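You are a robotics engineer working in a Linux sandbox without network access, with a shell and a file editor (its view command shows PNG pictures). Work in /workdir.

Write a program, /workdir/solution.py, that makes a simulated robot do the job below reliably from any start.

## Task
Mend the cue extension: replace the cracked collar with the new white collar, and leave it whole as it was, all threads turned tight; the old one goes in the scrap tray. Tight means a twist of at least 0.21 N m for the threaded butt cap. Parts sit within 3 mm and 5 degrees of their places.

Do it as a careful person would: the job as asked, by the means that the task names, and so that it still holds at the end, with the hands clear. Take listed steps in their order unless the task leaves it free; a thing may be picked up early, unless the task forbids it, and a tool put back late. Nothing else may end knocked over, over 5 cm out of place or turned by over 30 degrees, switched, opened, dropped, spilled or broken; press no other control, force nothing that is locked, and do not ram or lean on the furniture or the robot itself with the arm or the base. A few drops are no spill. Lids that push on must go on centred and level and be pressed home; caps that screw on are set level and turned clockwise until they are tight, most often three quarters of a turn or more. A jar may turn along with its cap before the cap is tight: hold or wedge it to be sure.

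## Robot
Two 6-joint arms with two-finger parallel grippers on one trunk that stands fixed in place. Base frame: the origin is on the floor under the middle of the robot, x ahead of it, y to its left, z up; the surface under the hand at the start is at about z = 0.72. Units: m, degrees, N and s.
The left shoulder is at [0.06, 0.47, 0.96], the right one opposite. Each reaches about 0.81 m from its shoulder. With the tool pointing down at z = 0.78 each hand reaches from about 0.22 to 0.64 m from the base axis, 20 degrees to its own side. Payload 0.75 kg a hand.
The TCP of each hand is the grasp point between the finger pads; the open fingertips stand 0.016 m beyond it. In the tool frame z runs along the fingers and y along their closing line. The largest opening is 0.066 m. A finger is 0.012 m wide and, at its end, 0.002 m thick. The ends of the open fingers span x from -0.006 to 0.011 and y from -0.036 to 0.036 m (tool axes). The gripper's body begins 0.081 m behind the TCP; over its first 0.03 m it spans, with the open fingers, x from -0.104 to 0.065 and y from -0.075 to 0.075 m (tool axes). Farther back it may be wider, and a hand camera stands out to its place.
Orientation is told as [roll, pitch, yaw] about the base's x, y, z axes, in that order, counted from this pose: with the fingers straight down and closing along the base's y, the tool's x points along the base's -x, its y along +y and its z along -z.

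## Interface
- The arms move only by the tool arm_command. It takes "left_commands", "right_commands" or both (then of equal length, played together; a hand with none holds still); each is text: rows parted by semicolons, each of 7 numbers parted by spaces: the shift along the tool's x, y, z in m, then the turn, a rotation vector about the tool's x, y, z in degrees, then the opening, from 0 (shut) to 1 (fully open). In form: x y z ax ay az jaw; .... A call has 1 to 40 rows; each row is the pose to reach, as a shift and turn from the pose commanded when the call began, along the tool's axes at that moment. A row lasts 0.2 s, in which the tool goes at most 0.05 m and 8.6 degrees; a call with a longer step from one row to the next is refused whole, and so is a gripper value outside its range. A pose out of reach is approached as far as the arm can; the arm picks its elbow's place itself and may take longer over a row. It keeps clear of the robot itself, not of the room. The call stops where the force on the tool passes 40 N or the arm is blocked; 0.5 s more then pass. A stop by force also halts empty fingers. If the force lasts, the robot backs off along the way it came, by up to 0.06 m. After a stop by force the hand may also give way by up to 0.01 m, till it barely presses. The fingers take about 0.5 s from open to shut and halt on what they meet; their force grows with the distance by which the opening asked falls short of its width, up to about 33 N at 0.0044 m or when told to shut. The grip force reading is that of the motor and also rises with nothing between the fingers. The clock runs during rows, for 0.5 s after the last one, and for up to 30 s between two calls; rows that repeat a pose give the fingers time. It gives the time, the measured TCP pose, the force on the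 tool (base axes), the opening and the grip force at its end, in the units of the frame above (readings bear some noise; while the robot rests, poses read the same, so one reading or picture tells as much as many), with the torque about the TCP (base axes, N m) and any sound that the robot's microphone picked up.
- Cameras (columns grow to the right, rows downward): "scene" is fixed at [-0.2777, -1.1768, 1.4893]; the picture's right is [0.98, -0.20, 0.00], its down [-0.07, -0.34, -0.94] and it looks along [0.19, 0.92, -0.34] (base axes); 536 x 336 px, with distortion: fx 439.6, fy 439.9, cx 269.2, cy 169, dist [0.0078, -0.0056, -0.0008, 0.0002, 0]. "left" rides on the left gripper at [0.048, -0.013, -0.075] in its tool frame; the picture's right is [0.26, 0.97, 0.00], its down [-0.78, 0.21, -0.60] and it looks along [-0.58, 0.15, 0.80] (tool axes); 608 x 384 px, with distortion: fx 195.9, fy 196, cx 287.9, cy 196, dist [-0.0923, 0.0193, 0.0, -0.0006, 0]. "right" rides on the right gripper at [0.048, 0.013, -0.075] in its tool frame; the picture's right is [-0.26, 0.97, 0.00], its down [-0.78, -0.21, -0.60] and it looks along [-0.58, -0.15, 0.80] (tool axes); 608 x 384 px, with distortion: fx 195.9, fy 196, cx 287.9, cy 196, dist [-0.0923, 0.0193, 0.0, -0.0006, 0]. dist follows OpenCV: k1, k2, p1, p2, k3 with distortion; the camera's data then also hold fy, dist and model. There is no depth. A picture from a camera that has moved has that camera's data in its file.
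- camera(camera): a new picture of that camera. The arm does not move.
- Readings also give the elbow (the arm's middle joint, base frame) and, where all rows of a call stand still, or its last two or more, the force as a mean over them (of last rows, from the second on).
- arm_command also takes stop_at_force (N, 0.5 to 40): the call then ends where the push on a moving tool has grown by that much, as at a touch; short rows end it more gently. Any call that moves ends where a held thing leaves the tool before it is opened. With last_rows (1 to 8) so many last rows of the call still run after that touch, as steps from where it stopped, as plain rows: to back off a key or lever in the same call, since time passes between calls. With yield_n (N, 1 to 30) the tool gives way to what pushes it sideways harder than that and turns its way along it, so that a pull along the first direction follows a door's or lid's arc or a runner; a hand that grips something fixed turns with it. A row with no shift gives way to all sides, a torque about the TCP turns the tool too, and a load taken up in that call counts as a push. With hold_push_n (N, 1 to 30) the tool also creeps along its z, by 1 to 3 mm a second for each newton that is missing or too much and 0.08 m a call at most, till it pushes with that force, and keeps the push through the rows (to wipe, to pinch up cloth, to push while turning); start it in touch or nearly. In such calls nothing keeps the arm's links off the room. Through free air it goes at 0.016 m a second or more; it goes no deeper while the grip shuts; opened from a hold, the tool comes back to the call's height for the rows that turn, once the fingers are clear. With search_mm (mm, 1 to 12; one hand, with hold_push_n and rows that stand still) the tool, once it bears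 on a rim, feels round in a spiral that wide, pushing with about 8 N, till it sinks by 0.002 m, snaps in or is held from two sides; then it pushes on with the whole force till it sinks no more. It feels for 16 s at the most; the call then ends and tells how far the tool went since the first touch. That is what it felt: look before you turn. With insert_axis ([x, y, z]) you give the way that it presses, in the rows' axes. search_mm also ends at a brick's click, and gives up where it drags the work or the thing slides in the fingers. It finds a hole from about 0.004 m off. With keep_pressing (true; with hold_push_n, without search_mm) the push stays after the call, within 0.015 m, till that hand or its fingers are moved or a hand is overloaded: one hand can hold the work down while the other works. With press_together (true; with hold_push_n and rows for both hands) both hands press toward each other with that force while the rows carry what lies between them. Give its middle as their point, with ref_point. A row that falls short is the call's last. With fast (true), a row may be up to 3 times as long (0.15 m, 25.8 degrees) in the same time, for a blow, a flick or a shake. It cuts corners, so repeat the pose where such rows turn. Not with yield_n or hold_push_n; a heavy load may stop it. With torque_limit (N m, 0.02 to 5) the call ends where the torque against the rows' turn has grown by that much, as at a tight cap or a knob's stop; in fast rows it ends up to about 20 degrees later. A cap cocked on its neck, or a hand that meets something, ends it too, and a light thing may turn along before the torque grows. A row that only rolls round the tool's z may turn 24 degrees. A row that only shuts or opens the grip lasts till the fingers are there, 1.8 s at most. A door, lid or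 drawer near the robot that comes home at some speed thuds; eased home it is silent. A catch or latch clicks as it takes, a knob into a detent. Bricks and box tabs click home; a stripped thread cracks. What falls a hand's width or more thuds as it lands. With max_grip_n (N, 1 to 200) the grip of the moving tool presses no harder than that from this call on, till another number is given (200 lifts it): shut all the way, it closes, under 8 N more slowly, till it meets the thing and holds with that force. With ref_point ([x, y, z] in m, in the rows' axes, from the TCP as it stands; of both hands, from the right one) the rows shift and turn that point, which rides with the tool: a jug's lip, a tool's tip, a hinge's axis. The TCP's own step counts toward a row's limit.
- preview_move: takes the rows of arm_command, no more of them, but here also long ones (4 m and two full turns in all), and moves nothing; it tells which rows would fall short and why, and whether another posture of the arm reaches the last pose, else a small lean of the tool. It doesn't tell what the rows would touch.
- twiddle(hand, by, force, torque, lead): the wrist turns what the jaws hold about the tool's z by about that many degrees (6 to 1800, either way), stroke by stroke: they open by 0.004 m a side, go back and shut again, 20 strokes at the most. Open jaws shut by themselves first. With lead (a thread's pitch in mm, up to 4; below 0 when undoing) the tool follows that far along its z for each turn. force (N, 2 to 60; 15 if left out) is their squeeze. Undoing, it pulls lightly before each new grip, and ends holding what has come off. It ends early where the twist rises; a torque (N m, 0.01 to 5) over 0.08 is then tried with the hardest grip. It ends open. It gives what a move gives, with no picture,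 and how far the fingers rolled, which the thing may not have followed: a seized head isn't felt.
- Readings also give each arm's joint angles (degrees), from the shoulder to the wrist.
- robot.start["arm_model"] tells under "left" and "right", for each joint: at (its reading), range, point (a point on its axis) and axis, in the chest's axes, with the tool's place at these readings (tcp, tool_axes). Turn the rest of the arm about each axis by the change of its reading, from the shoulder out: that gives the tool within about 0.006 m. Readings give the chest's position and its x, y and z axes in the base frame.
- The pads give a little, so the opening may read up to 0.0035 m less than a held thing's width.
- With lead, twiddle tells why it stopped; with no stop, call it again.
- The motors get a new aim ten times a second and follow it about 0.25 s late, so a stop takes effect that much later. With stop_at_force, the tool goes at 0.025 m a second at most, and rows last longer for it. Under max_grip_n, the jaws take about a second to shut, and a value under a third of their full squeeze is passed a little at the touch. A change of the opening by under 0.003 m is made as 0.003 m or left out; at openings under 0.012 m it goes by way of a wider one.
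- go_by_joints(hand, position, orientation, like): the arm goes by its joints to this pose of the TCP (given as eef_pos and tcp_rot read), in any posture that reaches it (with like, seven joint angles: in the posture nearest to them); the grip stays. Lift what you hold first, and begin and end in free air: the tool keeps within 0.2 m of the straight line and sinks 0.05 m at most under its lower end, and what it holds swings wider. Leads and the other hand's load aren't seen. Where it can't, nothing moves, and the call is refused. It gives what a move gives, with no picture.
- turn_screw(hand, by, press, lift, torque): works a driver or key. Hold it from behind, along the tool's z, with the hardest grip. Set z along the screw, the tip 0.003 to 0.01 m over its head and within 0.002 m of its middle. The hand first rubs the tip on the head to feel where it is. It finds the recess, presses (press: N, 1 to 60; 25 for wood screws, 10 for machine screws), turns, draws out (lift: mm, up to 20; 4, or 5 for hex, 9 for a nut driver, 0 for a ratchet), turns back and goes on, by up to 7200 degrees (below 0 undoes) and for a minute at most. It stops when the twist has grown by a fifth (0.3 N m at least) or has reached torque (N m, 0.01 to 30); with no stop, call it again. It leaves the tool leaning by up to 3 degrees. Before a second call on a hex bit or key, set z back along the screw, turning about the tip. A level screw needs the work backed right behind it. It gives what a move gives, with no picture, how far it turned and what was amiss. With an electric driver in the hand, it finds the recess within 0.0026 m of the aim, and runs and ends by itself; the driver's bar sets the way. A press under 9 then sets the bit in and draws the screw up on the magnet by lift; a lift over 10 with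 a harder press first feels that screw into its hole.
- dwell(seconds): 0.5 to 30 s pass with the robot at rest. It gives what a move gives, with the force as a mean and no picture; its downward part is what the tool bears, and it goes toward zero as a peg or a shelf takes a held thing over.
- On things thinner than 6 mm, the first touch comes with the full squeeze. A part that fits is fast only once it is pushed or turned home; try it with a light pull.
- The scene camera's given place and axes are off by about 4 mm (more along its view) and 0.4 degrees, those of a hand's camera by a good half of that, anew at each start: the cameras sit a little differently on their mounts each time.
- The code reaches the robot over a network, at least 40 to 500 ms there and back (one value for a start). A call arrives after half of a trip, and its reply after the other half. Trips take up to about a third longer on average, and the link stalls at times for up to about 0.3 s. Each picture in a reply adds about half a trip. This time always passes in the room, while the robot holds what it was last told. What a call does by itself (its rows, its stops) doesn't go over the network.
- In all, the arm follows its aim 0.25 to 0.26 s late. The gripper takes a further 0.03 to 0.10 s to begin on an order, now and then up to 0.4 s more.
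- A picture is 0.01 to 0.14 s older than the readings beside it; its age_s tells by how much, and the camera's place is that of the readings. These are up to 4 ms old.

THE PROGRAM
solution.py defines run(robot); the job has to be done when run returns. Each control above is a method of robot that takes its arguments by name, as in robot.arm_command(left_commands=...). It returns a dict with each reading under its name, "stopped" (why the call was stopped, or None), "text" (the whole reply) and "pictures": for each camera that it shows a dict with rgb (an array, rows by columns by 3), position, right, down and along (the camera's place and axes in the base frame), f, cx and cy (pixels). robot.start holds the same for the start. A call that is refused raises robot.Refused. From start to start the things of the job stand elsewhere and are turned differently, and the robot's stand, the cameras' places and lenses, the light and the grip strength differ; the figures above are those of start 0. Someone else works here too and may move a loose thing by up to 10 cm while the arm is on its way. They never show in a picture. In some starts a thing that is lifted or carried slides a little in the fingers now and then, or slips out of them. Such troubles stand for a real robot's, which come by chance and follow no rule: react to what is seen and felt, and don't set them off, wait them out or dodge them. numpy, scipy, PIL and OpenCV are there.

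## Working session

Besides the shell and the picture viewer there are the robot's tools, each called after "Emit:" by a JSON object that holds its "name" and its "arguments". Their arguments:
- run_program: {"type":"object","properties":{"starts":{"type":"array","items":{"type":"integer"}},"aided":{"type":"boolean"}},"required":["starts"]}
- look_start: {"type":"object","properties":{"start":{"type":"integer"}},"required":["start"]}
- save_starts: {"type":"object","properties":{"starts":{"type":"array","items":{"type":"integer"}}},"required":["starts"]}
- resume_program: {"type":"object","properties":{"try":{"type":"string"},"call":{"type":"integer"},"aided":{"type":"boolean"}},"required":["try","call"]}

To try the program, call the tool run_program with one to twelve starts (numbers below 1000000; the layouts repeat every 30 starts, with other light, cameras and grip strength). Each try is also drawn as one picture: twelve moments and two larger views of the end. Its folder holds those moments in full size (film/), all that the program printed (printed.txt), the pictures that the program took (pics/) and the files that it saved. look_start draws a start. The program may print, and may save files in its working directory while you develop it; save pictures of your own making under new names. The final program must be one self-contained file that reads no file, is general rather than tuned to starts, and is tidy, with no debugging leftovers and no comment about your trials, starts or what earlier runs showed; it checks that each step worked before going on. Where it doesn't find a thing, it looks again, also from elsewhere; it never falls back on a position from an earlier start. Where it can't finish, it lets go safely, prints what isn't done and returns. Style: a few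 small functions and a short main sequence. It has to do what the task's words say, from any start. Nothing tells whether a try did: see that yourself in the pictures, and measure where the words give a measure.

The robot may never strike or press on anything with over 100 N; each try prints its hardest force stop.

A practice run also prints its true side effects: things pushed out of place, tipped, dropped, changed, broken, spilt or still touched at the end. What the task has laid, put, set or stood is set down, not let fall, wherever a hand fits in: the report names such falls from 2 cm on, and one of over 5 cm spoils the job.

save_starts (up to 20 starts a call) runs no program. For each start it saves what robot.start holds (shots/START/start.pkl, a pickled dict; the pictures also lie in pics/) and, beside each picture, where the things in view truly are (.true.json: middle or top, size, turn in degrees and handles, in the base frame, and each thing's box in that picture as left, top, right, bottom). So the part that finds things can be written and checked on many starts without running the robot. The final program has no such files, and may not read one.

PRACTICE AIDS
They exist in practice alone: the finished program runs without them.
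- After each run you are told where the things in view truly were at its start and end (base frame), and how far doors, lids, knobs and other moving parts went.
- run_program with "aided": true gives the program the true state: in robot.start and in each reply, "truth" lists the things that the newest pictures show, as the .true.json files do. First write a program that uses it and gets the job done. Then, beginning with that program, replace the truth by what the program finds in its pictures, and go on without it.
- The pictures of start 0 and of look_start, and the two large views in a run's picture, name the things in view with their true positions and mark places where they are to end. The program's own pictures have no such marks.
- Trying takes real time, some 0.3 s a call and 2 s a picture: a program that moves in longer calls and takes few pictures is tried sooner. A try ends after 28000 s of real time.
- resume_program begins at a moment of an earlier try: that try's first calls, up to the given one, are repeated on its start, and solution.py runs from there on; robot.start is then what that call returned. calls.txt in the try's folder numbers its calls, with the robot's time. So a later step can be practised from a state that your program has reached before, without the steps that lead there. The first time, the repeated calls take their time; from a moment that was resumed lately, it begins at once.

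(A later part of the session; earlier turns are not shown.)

```bash
cd /workdir; mkdir -p dev; cat > dev/sheet.py <<'E'
import pickle,cv2,numpy as np,sys
def sheet(starts,out):
    rows=[]
    for s in starts:
        st=pickle.load(open(f'shots/{s}/start.pkl','rb'))
        ims=[]
        for c in ['scene','left','right']:
            im=st['pictures'][c]['rgb']
            im=cv2.resize(im,(608,384))
            ims.append(im)
        r=np.hstack(ims).copy()
        cv2.putText(r,str(s),(5,25),0,0.9,(255,255,0),2)
        rows.append(r)
    cv2.imwrite(out,np.vstack(rows)[...,::-1])
sheet([0,1,2,3],'/tmp/s0.png');sheet([4,5,6,7],'/tmp/s1.png');sheet([8,9,12,16],'/tmp/s2.png')
E
python3 dev/sheet.py; cat > /tmp/a.py <<'E'
import json,pickle,glob
for s in range(30):
    d={}
    for c in ['left','right','scene']:
        for x in json.load(open(f'shots/{s}/pics/000_{c}.true.json'))['things']: d[x['name']]=x
    st=pickle.load(open(f'shots/{s}/start.pkl','rb'))
    g=lambda n:(d[n].get('centre',d[n].get('top'))[:2],d[n]['yaw']) if n in d else None
    print(s,'stack',g('cracked collar'),'white',g('white collar'),'tray',g('scrap tray'),'leaf',g('cue extension leaflet'),[ (k,d[k]['centre']) for k in d if not any(w in k for w in ['collar','tray','leaf','ring','sleeve','weight','cap','bumper'])], st['arm_model']['left']['point'][1],st['chest position'][2])
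E
python3 /tmp/a.py
```

```text
0 stack ([0.415, -0.04], -90.0) white ([0.306, 0.049], 108.0) tray ([0.455, -0.2], -90.0) leaf None [] [0.06, 0.47, 0.0] 0.96
1 stack ([0.415, -0.04], -90.0) white ([0.312, -0.135], 48.0) tray ([0.334, 0.114], -108.0) leaf None [('red tape gun', [0.364, 0.365, 0.749])] [0.06, 0.47, 0.0] 0.9598
2 stack ([0.415, 0.06], -90.0) white ([0.293, 0.145], -57.0) tray ([0.455, -0.1], -90.0) leaf None [('red tape gun', [0.364, 0.465, 0.749])] [0.06, 0.47, 0.0] 0.96
3 stack ([0.465, 0.16], -90.0) white ([0.4, 0.309], 147.0) tray ([0.505, 0.0], -90.0) leaf ([0.716, 0.228], -101.0) [('red tape gun', [0.414, 0.565, 0.749])] [0.06, 0.47, 0.0] 0.96
4 stack ([0.415, 0.06], -90.0) white ([0.519, 0.235], 131.0) tray ([0.455, -0.1], -90.0) leaf None [] [0.06, 0.47, 0.0] 0.9601
5 stack ([0.415, 0.06], -90.0) white ([0.409, 0.183], -56.0) tray ([0.455, -0.1], -90.0) leaf None [('red tape gun', [0.364, 0.465, 0.749])] [0.06, 0.47, 0.0] 0.9599
6 stack ([0.415, 0.06], -90.0) white ([0.384, 0.153], 163.0) tray ([0.455, -0.1], -90.0) leaf ([0.683, 0.119], -71.0) [('red tape gun', [0.364, 0.465, 0.749])] [0.06, 0.47, 0.0] 0.9599
7 stack ([0.465, 0.16], -90.0) white ([0.467, 0.294], 134.0) tray ([0.505, 0.0], -90.0) leaf ([0.729, 0.259], -74.0) [('red tape gun', [0.414, 0.565, 0.749])] [0.06, 0.47, 0.0] 0.9601
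8 stack ([0.415, 0.06], -90.0) white ([0.237, 0.15], 142.0) tray ([0.455, -0.1], -90.0) leaf None [('red tape gun', [0.364, 0.465, 0.749])] [0.06, 0.47, 0.0] 0.9599
9 stack ([0.465, 0.11], -90.0) white ([0.318, 0.177], -174.0) tray ([0.505, -0.05], -90.0) leaf None [] [0.06, 0.47, 0.0] 0.9601
10 stack ([0.465, 0.11], -90.0) white ([0.376, 0.168], 116.0) tray ([0.505, -0.05], -90.0) leaf None [] [0.06, 0.47, 0.0] 0.96
11 stack ([0.465, 0.11], -90.0) white ([0.308, 0.11], -88.0) tray ([0.505, -0.05], -90.0) leaf None [] [0.06, 0.47, 0.0] 0.96
12 stack ([0.465, 0.11], -90.0) white ([0.327, 0.14], -173.0) tray ([0.505, -0.05], -90.0) leaf None [('red tape gun', [0.414, 0.515, 0.749])] [0.06, 0.47, 0.0] 0.9601
13 stack None white ([0.294, 0.145], -162.0) tray ([0.505, -0.05], -90.0) leaf None [('red tape gun', [0.414, 0.515, 0.749])] [0.06, 0.47, 0.0] 0.9599
14 stack ([0.465, 0.06], -90.0) white ([0.395, 0.138], 110.0) tray ([0.505, -0.1], -90.0) leaf None [] [0.06, 0.47, 0.0] 0.96
15 stack ([0.415, -0.04], -90.0) white ([0.323, 0.131], -164.0) tray ([0.455, -0.2], -90.0) leaf None [] [0.06, 0.47, 0.0] 0.96
16 stack ([0.415, 0.06], -90.0) white ([0.339, -0.085], -173.0) tray ([0.455, -0.1], -90.0) leaf ([0.641, 0.046], -89.0) [('red tape gun', [0.364, 0.465, 0.749])] [0.06, 0.47, 0.0] 0.9599
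17 stack ([0.465, 0.11], -90.0) white ([0.484, 0.25], 42.0) tray ([0.505, -0.05], -90.0) leaf None [] [0.06, 0.47, 0.0] 0.96
18 stack ([0.415, 0.06], -90.0) white ([0.329, 0.15], -63.0) tray ([0.455, -0.1], -90.0) leaf ([0.675, 0.075], -105.0) [] [0.06, 0.47, 0.0] 0.9598
19 stack ([0.415, 0.06], -90.0) white ([0.322, -0.057], 0.0) tray ([0.455, -0.1], -90.0) leaf ([0.694, 0.097], -97.0) [('red tape gun', [0.364, 0.465, 0.749])] [0.06, 0.47, 0.0] 0.96
20 stack ([0.415, -0.04], -90.0) white ([0.33, 0.18], 67.0) tray ([0.455, -0.2], -90.0) leaf ([0.692, 0.068], -109.0) [('red tape gun', [0.364, 0.365, 0.749])] [0.06, 0.47, 0.0] 0.9599
21 stack None white ([0.518, 0.182], 22.0) tray ([0.505, -0.05], -90.0) leaf ([0.697, 0.227], -91.0) [('red tape gun', [0.414, 0.515, 0.749])] [0.06, 0.47, 0.0] 0.96
22 stack ([0.415, 0.06], -90.0) white ([0.489, 0.186], 105.0) tray ([0.455, -0.1], -90.0) leaf ([0.704, 0.134], -81.0) [('red tape gun', [0.364, 0.465, 0.749])] [0.06, 0.47, 0.0] 0.9601
23 stack ([0.515, 0.11], -90.0) white ([0.49, 0.213], 5.0) tray ([0.555, -0.05], -90.0) leaf None [] [0.06, 0.47, 0.0] 0.9601
24 stack ([0.415, 0.06], -90.0) white ([0.308, -0.026], 104.0) tray ([0.455, -0.1], -90.0) leaf None [('red tape gun', [0.364, 0.465, 0.749])] [0.06, 0.47, 0.0] 0.96
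25 stack ([0.415, 0.06], -90.0) white ([0.347, 0.179], -142.0) tray ([0.455, -0.1], -90.0) leaf None [('red tape gun', [0.364, 0.465, 0.749])] [0.06, 0.47, 0.0] 0.9599
26 stack ([0.415, 0.06], -90.0) white ([0.372, 0.143], 125.0) tray ([0.455, -0.1], -90.0) leaf ([0.645, 0.052], -90.0) [('red tape gun', [0.364, 0.465, 0.749])] [0.06, 0.47, 0.0] 0.9601
27 stack ([0.465, 0.16], -90.0) white ([0.403, 0.209], 30.0) tray ([0.505, 0.0], -90.0) leaf None [] [0.06, 0.47, 0.0] 0.96
28 stack ([0.415, 0.06], -90.0) white ([0.352, 0.01], 89.0) tray ([0.455, -0.1], -90.0) leaf None [('red tape gun', [0.364, 0.465, 0.749])] [0.06, 0.47, 0.0] 0.9599
29 stack ([0.477, -0.18], -135.0) white ([0.52, -0.217], 74.0) tray ([0.416, -0.098], -144.0) leaf None [] [0.06, 0.47, 0.0] 0.9598
```

View /tmp/s0.png

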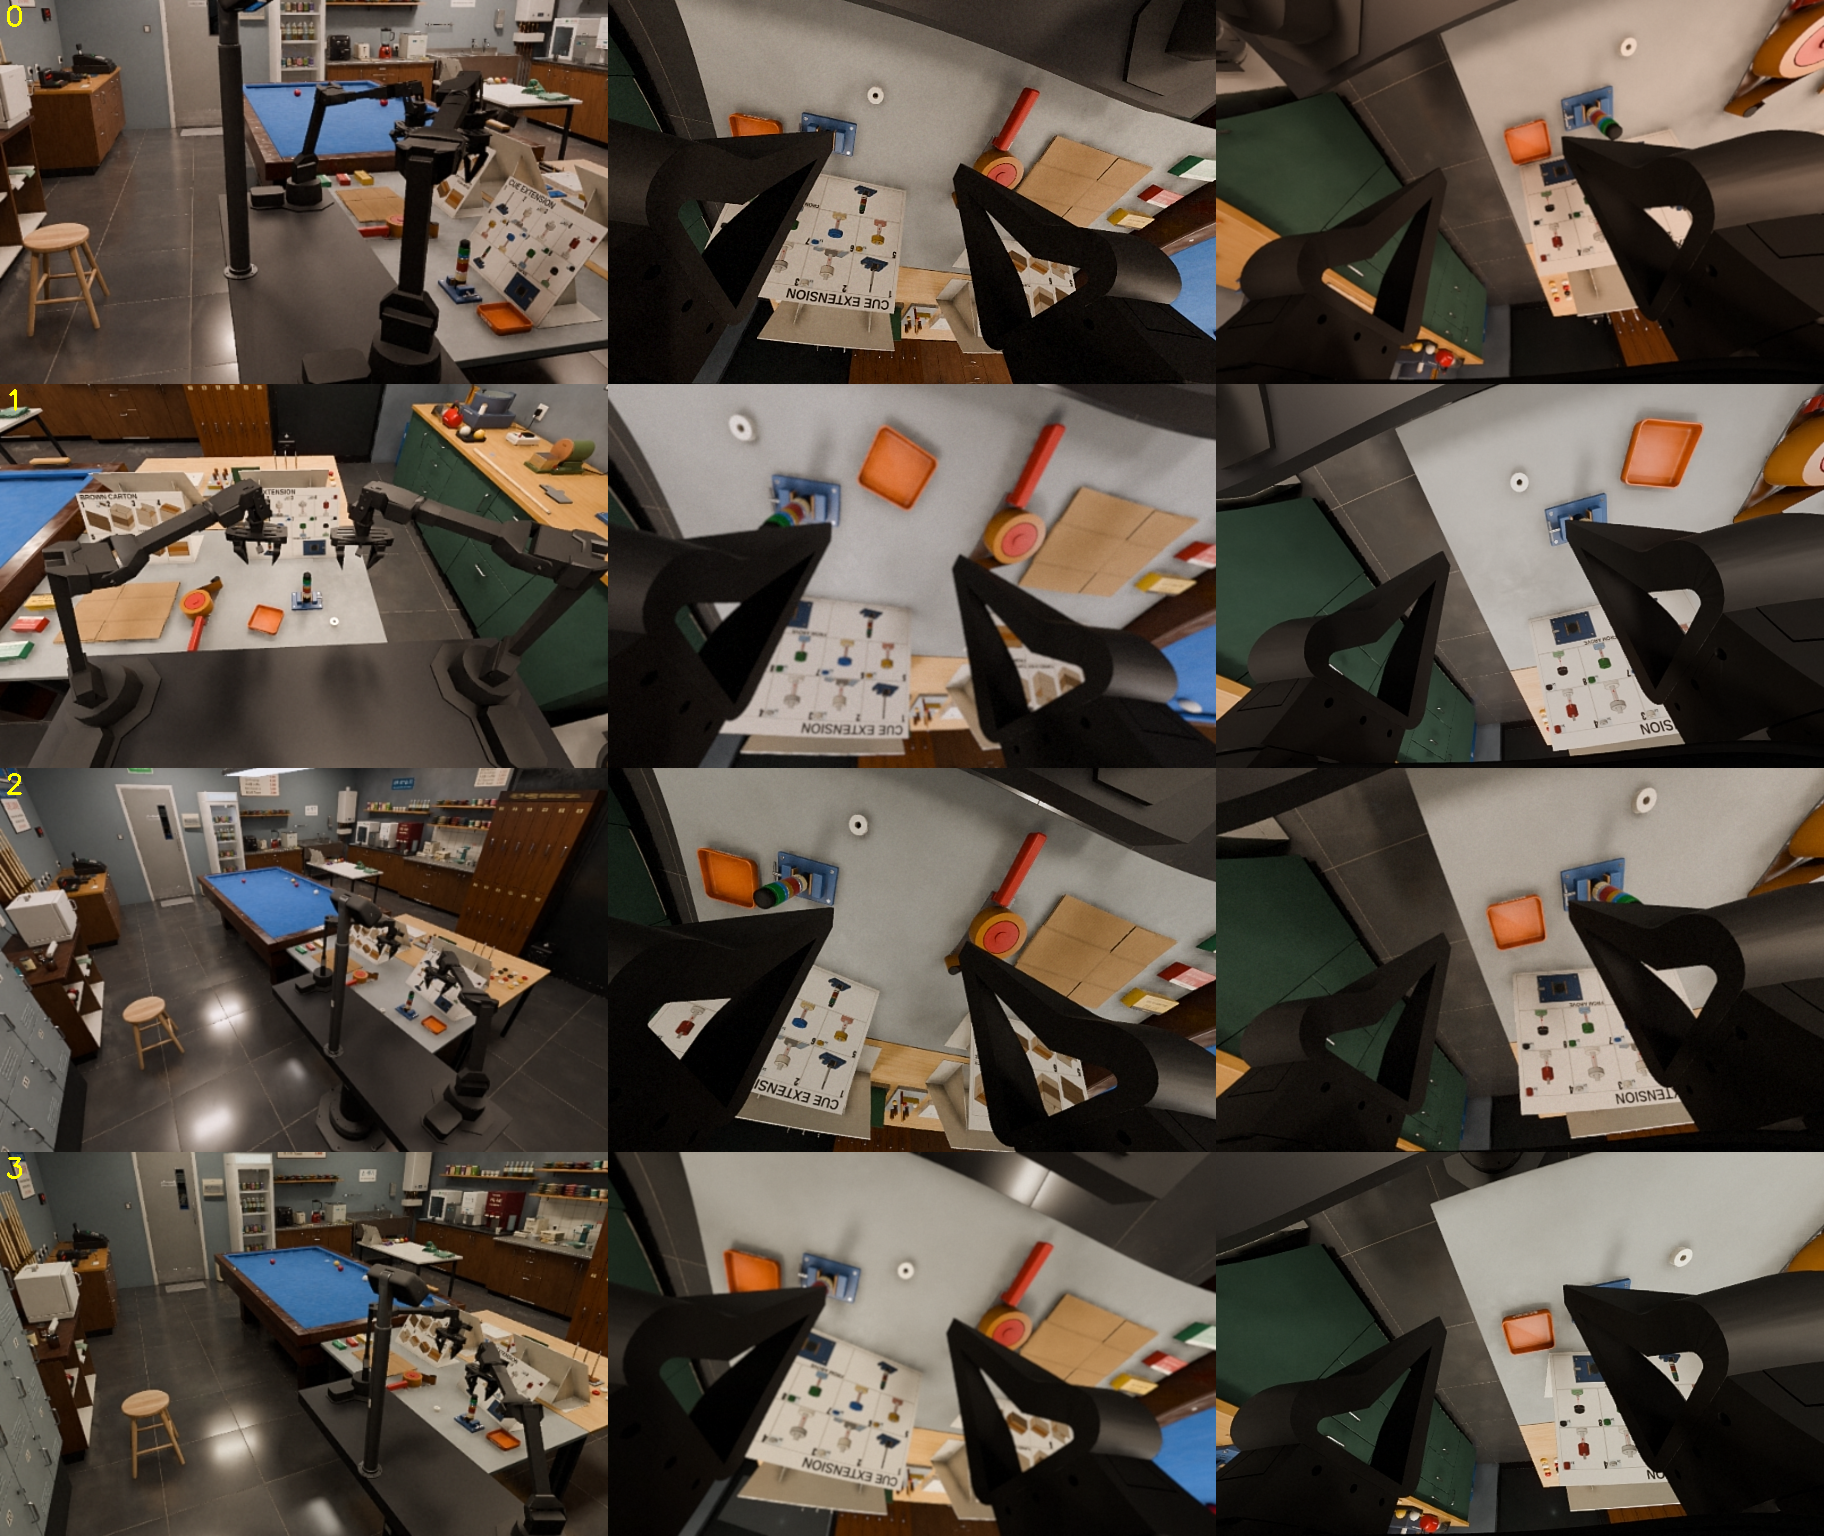

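View /tmp/s1.png

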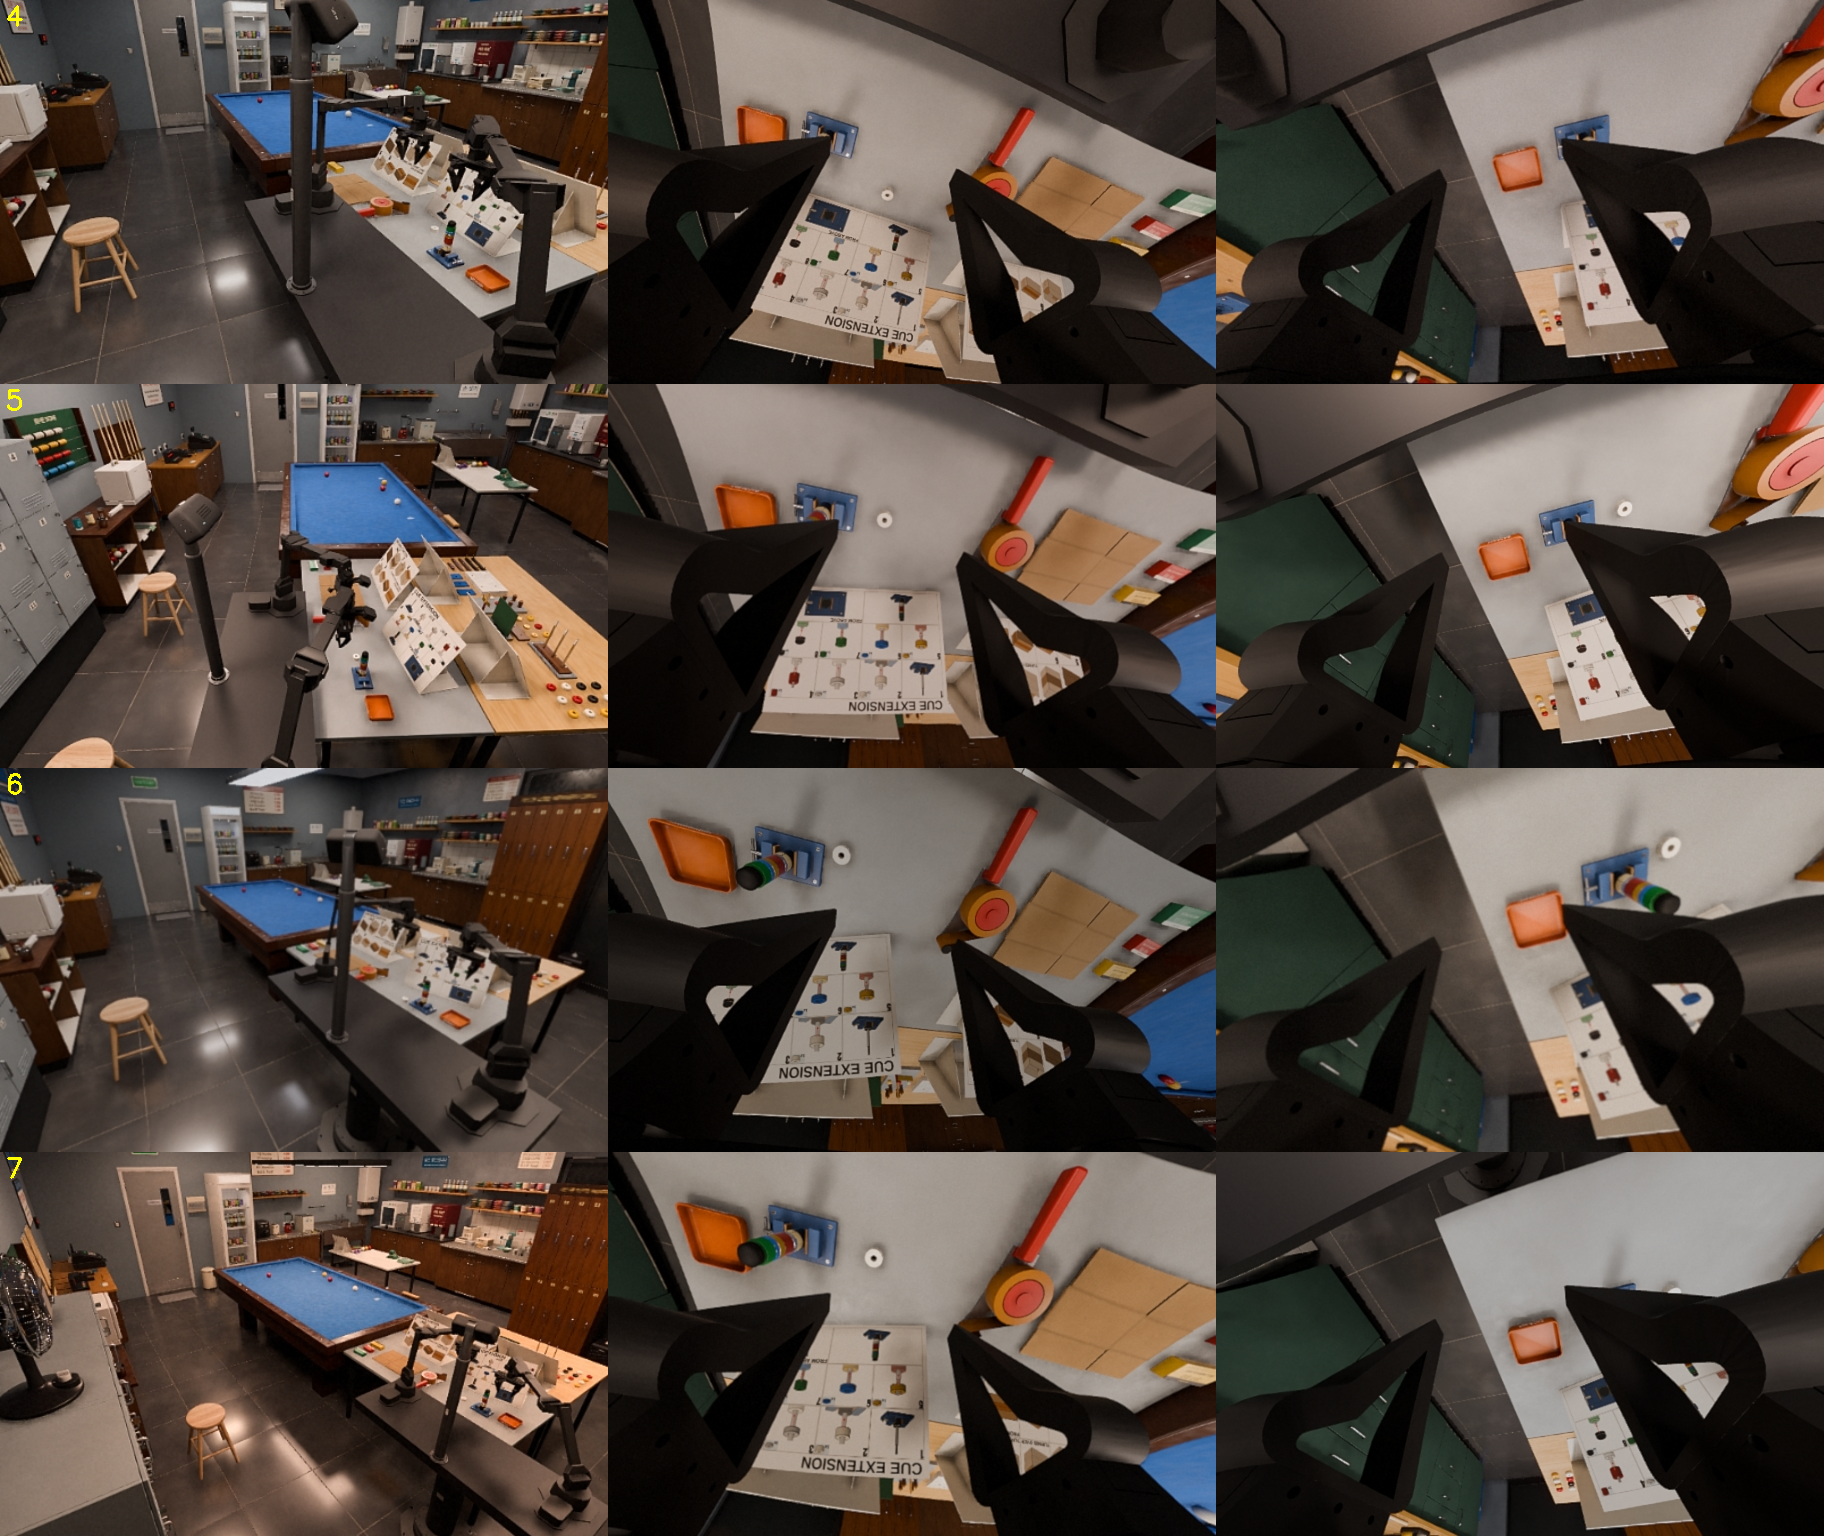

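```bash
cd /workdir; cat > dev/sheet.py <<'E'
import pickle,cv2,numpy as np,sys
def sheet(starts,out):
    rows=[]
    for s in starts:
        st=pickle.load(open(f'shots/{s}/start.pkl','rb'))
        ims=[]
        for c in ['scene','left','right']:
            im=st['pictures'][c]['rgb']
            im=cv2.resize(im,(608,384))
            ims.append(im)
        r=np.hstack(ims).copy()
        cv2.putText(r,str(s),(5,25),0,0.9,(255,255,0),2)
        rows.append(r)
    cv2.imwrite(out,np.vstack(rows)[...,::-1])
sheet([int(a) for a in sys.argv[1:]],'/tmp/s0.png')
E
python3 dev/sheet.py 29 23; python3 -c "
import pickle
for s in (29,23,1):
    st=pickle.load(open(f'shots/{s}/start.pkl','rb'));print(st['left_eef_pos'],st['right_eef_pos'],st['left_tcp_rot'],st['right_tcp_rot'])
    for c in ('left','right'):
        p=st['pictures'][c];print({k:v for k,v in p.items() if k in('f','cx','cy','fy','dist')},p['rgb'].shape)
"
```

```text
[0.288, 0.0111, 1.0329] [0.3419, -0.3066, 1.0585] [0.9, 0.5, -0.3] [-0.3, 0.7, 0.1]
{'f': 195.9, 'cx': 287.9, 'cy': 196.0, 'fy': 196.0, 'dist': array([-0.0923,  0.0193,  0.    , -0.0006,  0.    ])} (384, 608, 3)
{'f': 195.9, 'cx': 287.9, 'cy': 196.0, 'fy': 196.0, 'dist': array([-0.0923,  0.0193,  0.    , -0.0006,  0.    ])} (384, 608, 3)
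[0.3528, 0.2237, 1.0698] [0.2834, -0.0523, 1.0913] [0.5, 0.7, -0.1] [-0.8, 0.4, 0.3]
{'f': 195.9, 'cx': 287.9, 'cy': 196.0, 'fy': 196.0, 'dist': array([-0.0923,  0.0193,  0.    , -0.0006,  0.    ])} (384, 608, 3)
{'f': 195.9, 'cx': 287.9, 'cy': 196.0, 'fy': 196.0, 'dist': array([-0.0923,  0.0193,  0.    , -0.0006,  0.    ])} (384, 608, 3)
[0.3407, 0.0906, 1.0339] [0.3147, -0.1605, 1.0347] [0.8, 0.6, -0.3] [-0.7, 0.5, 0.2]
{'f': 195.9, 'cx': 287.9, 'cy': 196.0, 'fy': 196.0, 'dist': array([-0.0923,  0.0193,  0.    , -0.0006,  0.    ])} (384, 608, 3)
{'f': 195.9, 'cx': 287.9, 'cy': 196.0, 'fy': 196.0, 'dist': array([-0.0923,  0.0193,  0.    , -0.0006,  0.    ])} (384, 608, 3)
```

View /tmp/s0.png

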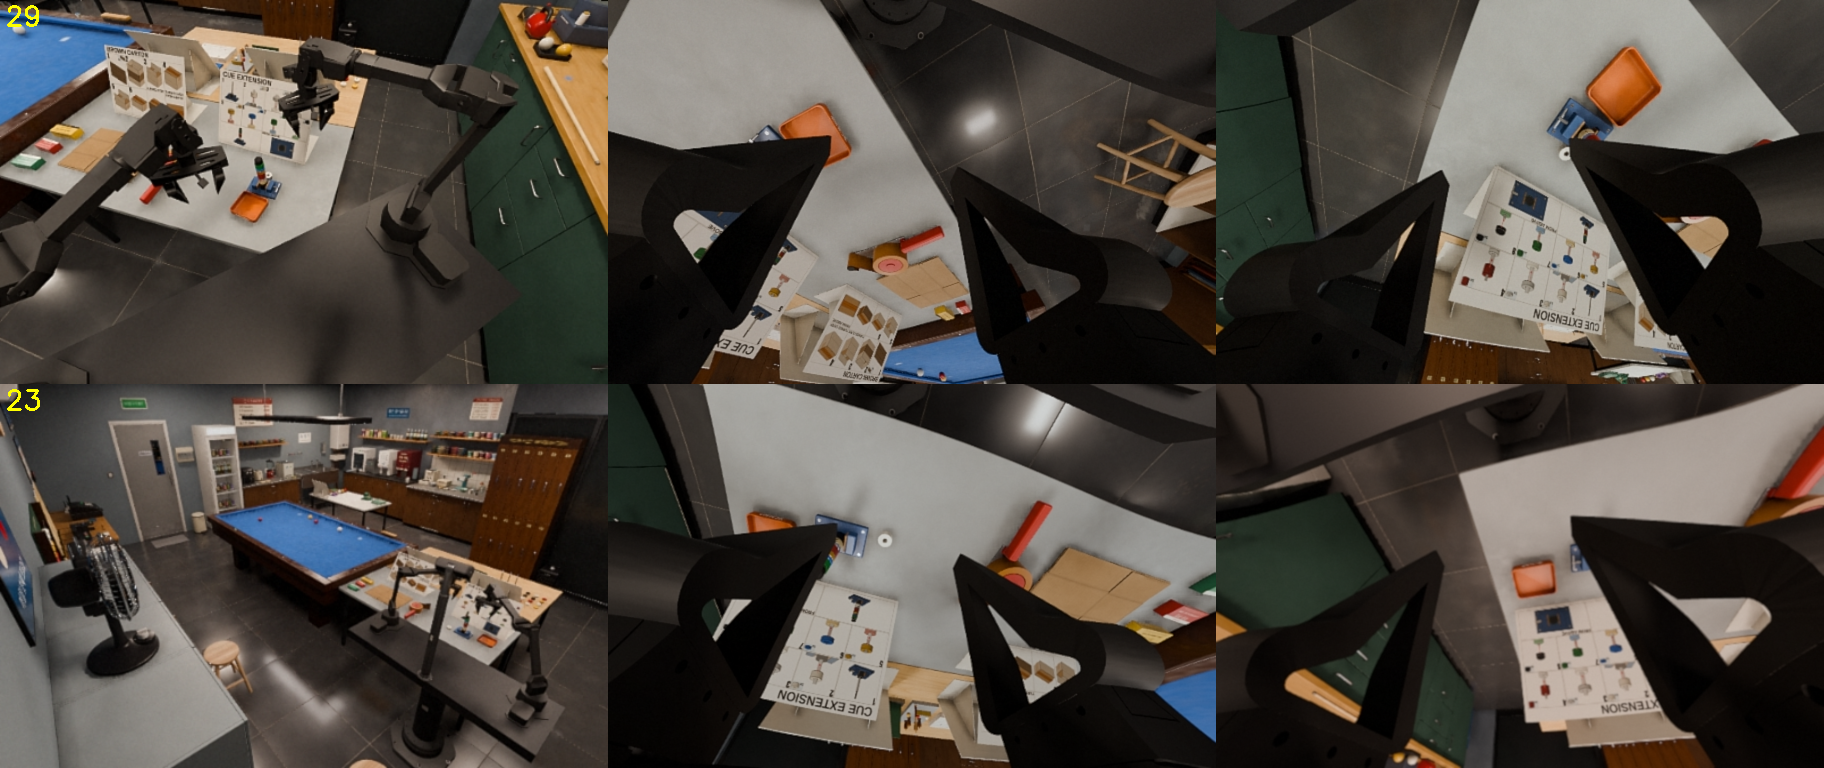

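```bash
cd /workdir; cat > dev/base.py <<'E'
import numpy as np, pickle, cv2
from scipy.spatial.transform import Rotation as Rot
R0=np.diag([-1.,1,-1])
def rpy(r): return Rot.from_euler('xyz',r,degrees=True).as_matrix()@R0
class Log:
    def __init__(s,robot):
        s.r=robot; s.last=robot.start; s.log=[('start',{},robot.start)]
    def __call__(s,name,**k):
        out=getattr(s.r,name)(**k)
        if 'left_eef_pos' in out: s.last=out
        s.log.append((name,k,out)); return out
    def save(s): pickle.dump(s.log,open('log.pkl','wb'))
    def pose(s,h): return np.array(s.last[h+'_eef_pos']),rpy(s.last[h+'_tcp_rot'])
    def go(s,h,p,R,jaw=1,step=0.03,**k):
        p0,Rc=s.pose(h)
        d=Rc.T@(np.array(p)-p0); w=Rot.from_matrix(Rc.T@R).as_rotvec(degrees=True)
        n=int(max(1,np.ceil(np.linalg.norm(d)/step),np.ceil(np.linalg.norm(w)/7)))
        rows=';'.join(' '.join('%.5f'%v for v in [*(d*i/n),*(w*i/n),jaw]) for i in range(1,n+1))
        return s('arm_command',**{h+'_commands':rows},**k)
E
cat dev/base.py > solution.py; cat >> solution.py <<'E'
def run(robot):
    L=Log(robot)
    try:
        o=L.go('right',[0.28,-0.3,1.05],rpy([0,0,0]))
        print(o['text'],o.keys(),o['pictures'].keys())
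        for p,r in [([0.42,0.17,1.0],[0,-55,0]),([0.44,0.0,1.0],[0,-55,0]),([0.47,0.15,0.98],[0,-35,0]),([0.47,-0.02,0.98],[0,-35,0]),([0.415,0.06,0.96],[0,0,0]),([0.415,0.06,0.92],[0,0,0]),([0.36,0.06,0.92],[0,-45,0]),([0.375,0.06,0.93],[0,-70,0]),([0.36,0.06,0.86],[0,-70,0])]:
            o=L.go('left',p,rpy(r)); print(p,r,o['left_eef_pos'],o['left_tcp_rot'],o['stopped'],o['left_ft_force'],o['t'])
            o=L('camera',camera='left')
        print(o['text'],o.keys())
    finally: L.save()
E
```

```text
(no output)
```

Emit:
{"name": "run_program", "arguments": {"starts": [26], "aided": true}}

```text
start 26: the program ran to its end; ended at 17 s after 19 calls; force stops 0; side effects: none; picture: runs/003_start26/film.png
truly, at the start (base frame, m): white collar middle [0.372, 0.143, 0.729], turned 125.0 degrees; silver trim ring middle [0.415, 0.06, 0.788], turned -90.0 degrees; red wooden sleeve middle [0.415, 0.06, 0.807], turned -90.0 degrees; brass balance weight middle [0.415, 0.06, 0.828], turned -90.0 degrees; blue inlay ring middle [0.415, 0.06, 0.84], turned -90.0 degrees; threaded butt cap middle [0.415, 0.06, 0.855], turned -90.0 degrees; push-on bumper middle [0.415, 0.06, 0.876], turned -90.0 degrees; cracked collar middle [0.415, 0.06, 0.774], turned -90.0 degrees; scrap tray top [0.455, -0.1, 0.724], turned -90.0 degrees; orange scrap tray middle [0.455, -0.1, 0.732], turned -90.0 degrees; red tape gun middle [0.364, 0.465, 0.749], turned 0.0 degrees; cue extension leaflet middle [0.645, 0.052, 0.853], turned -90.0 degrees
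truly, at the end (base frame, m): white collar middle [0.372, 0.143, 0.729], turned 125.0 degrees; silver trim ring middle [0.415, 0.06, 0.788], turned -90.0 degrees; red wooden sleeve middle [0.415, 0.06, 0.807], turned -90.0 degrees; brass balance weight middle [0.415, 0.06, 0.828], turned -90.0 degrees; blue inlay ring middle [0.415, 0.06, 0.84], turned -90.0 degrees; threaded butt cap middle [0.415, 0.06, 0.855], turned -90.0 degrees; push-on bumper middle [0.415, 0.06, 0.876], turned -90.0 degrees; cracked collar middle [0.415, 0.06, 0.774], turned -90.0 degrees; scrap tray top [0.455, -0.1, 0.724], turned -90.0 degrees; orange scrap tray middle [0.455, -0.1, 0.732], turned -90.0 degrees; cue extension leaflet middle [0.645, 0.052, 0.853], turned -90.0 degrees; red tape gun middle [0.364, 0.465, 0.749], turned 0.0 degrees
t: 2.0
left_eef_pos: [0.3615, 0.2098, 1.0351]
left_tcp_rot: [0.6, 0.5, -0.2]
left_ft_force: [-1.3, 2.4, -1.9]
left_wrist_torque: [-0.16, -0.14, 0.0]
left_gripper_width: 0.0659
left_gripper_force: 0.1
left_joint angles: [40.8, 8.1, 0.0, 84.5, -0.1, 88.2, 40.6]
left_elbow: [0.1369, 0.404, 1.2492]
right_eef_pos: [0.2814, -0.2981, 1.0494]
right_tcp_rot: [0.3, -0.1, -0.1]
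right_ft_force: [4.9, 4.2, 0.6]
right_wrist_torque: [0.15, -0.28, -0.01]
right_gripper_width: 0.0659
right_gripper_force: 0.1
right_joint angles: [37.7, -15.0, 0.0, 108.0, 0.2, 86.7, 37.7]
right_elbow: [0.044, -0.482, 1.2651]
right joints allow a turn about the tool's z of: [130.0, -210.0]
chest position: [-0.0, -0.0001, 0.9601]
chest axes: [[1.0, 0.0, 0.0], [0.0, 1.0, 0.0], [0.0, 0.0, 1.0]] dict_keys(['stopped', 'text', 't', 'left_eef_pos', 'left_tcp_rot', 'left_ft_force', 'left_wrist_torque', 'left_gripper_width', 'left_gripper_force', 'left_joint angles', 'left_elbow', 'right_eef_pos', 'right_tcp_rot', 'right_ft_force', 'right_wrist_torque', 'right_gripper_width', 'right_gripper_force', 'right_joint angles', 'right_elbow', "right joints allow a turn about the tool's z of", 'chest position', 'chest axes', 'truth', 'pictures']) dict_keys([])
[0.42, 0.17, 1.0] [0, -55, 0] [0.4209, 0.1715, 1.0048] [-1.2, -55.0, 1.6] None [-0.7, 0.1, 3.3] 4.1
[0.44, 0.0, 1.0] [0, -55, 0] [0.4373, 0.0015, 0.9954] [1.1, -55.2, -1.6] None [-4.8, 11.3, -1.1] 6.0
[0.47, 0.15, 0.98] [0, -35, 0] [0.4706, 0.146, 0.9691] [1.0, -34.3, -0.1] None [8.1, -9.9, 0.1] 7.9
[0.47, -0.02, 0.98] [0, -35, 0] [0.4687, -0.0195, 0.9913] [-0.4, -35.7, -0.3] None [-8.5, 14.5, -3.3] 9.8
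[0.415, 0.06, 0.96] [0, 0, 0] [0.4164, 0.058, 0.9479] [0.5, 0.5, 0.2] None [13.3, -15.5, 0.6] 11.6
[0.415, 0.06, 0.92] [0, 0, 0] [0.413, 0.0608, 0.9186] [0.3, 0.7, 0.3] None [13.2, -16.7, -0.9] 12.5
[0.36, 0.06, 0.92] [0, -45, 0] [0.3601, 0.0603, 0.9221] [-0.6, -45.4, 0.6] None [4.6, -10.9, -2.7] 14.6
[0.375, 0.06, 0.93] [0, -70, 0] [0.3777, 0.0605, 0.9446] [-3.7, -70.5, 3.3] None [1.2, -0.1, 2.6] 16.1
[0.36, 0.06, 0.86] [0, -70, 0] [0.3597, 0.0611, 0.8602] [-0.4, -70.4, 0.1] None [1.3, 0.6, 3.3] 17.3
taken dict_keys(['stopped', 'text', 'taken', 'truth', 'pictures'])
```

```bash
cd /workdir; ls runs/003_start26 runs/003_start26/pics; cat > dev/mont.py <<'E'
import pickle,cv2,numpy as np,sys
# usage: mont.py run cols scale idx...
def pics(run):
    log=pickle.load(open(f'runs/{run}/log.pkl','rb'))
    return [(i,c,p) for i,(n,k,o) in enumerate(log) if n!='start' for c,p in o.get('pictures',{}).items()]
if __name__=='__main__':
    P=pics(sys.argv[1]); cols=int(sys.argv[2]); sc=float(sys.argv[3]); idx=[int(a) for a in sys.argv[4:]] or range(len(P))
    ims=[]
    for j in idx:
        i,c,p=P[j]; im=cv2.resize(p['rgb'],(608,384))[::-1,::-1]; im=cv2.resize(im,None,fx=sc,fy=sc,interpolation=cv2.INTER_CUBIC).copy()
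        cv2.putText(im,f'{j}/{i}',(5,20),0,0.6,(255,255,0),2); ims.append(im)
    while len(ims)%cols: ims.append(ims[0]*0)
    cv2.imwrite('/tmp/m.png',np.vstack([np.hstack(ims[i:i+cols]) for i in range(0,len(ims),cols)])[...,::-1])
E
python3 dev/mont.py 003_start26 3 1
```

```text
runs/003_start26:
calls.txt
film
film.png
log.pkl
pics
printed.txt
solution.py

runs/003_start26/pics:
000_left.json
000_left.png
000_right.json
000_right.png
000_scene.json
000_scene.png
003_left.json
003_left.png
006_left.json
006_left.png
008_left.json
008_left.png
010_left.json
010_left.png
013_left.json
013_left.png
015_left.json
015_left.png
017_left.json
017_left.png
019_left.json
019_left.png
022_left.json
022_left.png
```

View /tmp/m.png

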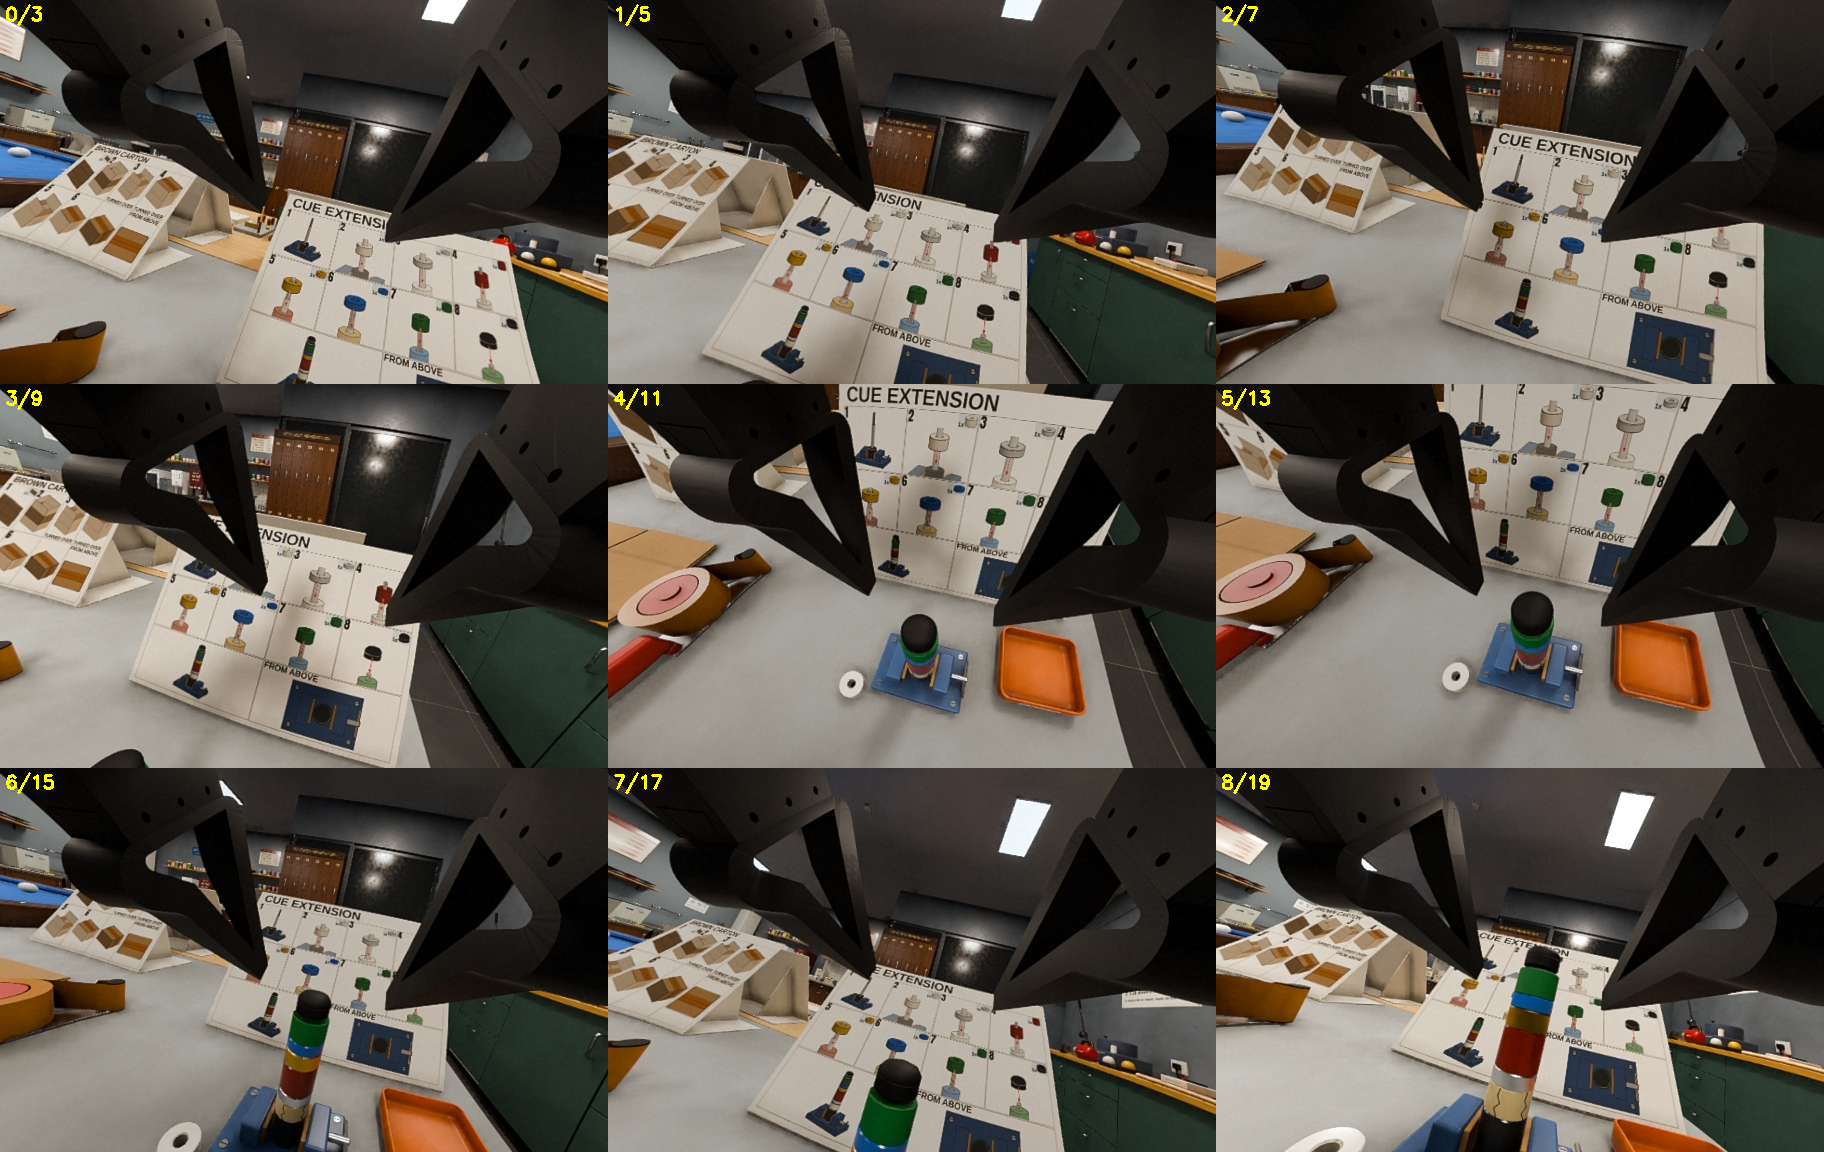

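```bash
cd /workdir; cat > /tmp/a.py <<'E'
import sys; sys.path.insert(0,'dev')
from mont import *
P=pics('003_start26')
def crop(j,x0,y0,w,h,s): return cv2.resize(P[j][2]['rgb'][::-1,::-1][y0:y0+h,x0:x0+w],None,fx=s,fy=s,interpolation=cv2.INTER_CUBIC)
a=crop(4,230,15,240,190,4); b=crop(8,250,170,130,190,4); c=crop(5,260,190,120,190,4)
cv2.imwrite('/tmp/m.png',np.hstack([a,b,c])[...,::-1])
E
python3 /tmp/a.py; head -30 runs/003_start26/calls.txt | cut -c1-200
```

```text
1 2.0 s arm_command
2 4.1 s arm_command
3 4.2 s camera
4 6.0 s arm_command
5 6.1 s camera
6 7.9 s arm_command
7 8.0 s camera
8 9.8 s arm_command
9 9.8 s camera
10 11.6 s arm_command
11 11.7 s camera
12 12.5 s arm_command
13 12.6 s camera
14 14.6 s arm_command
15 14.6 s camera
16 16.1 s arm_command
17 16.1 s camera
18 17.3 s arm_command
19 17.4 s camera
```

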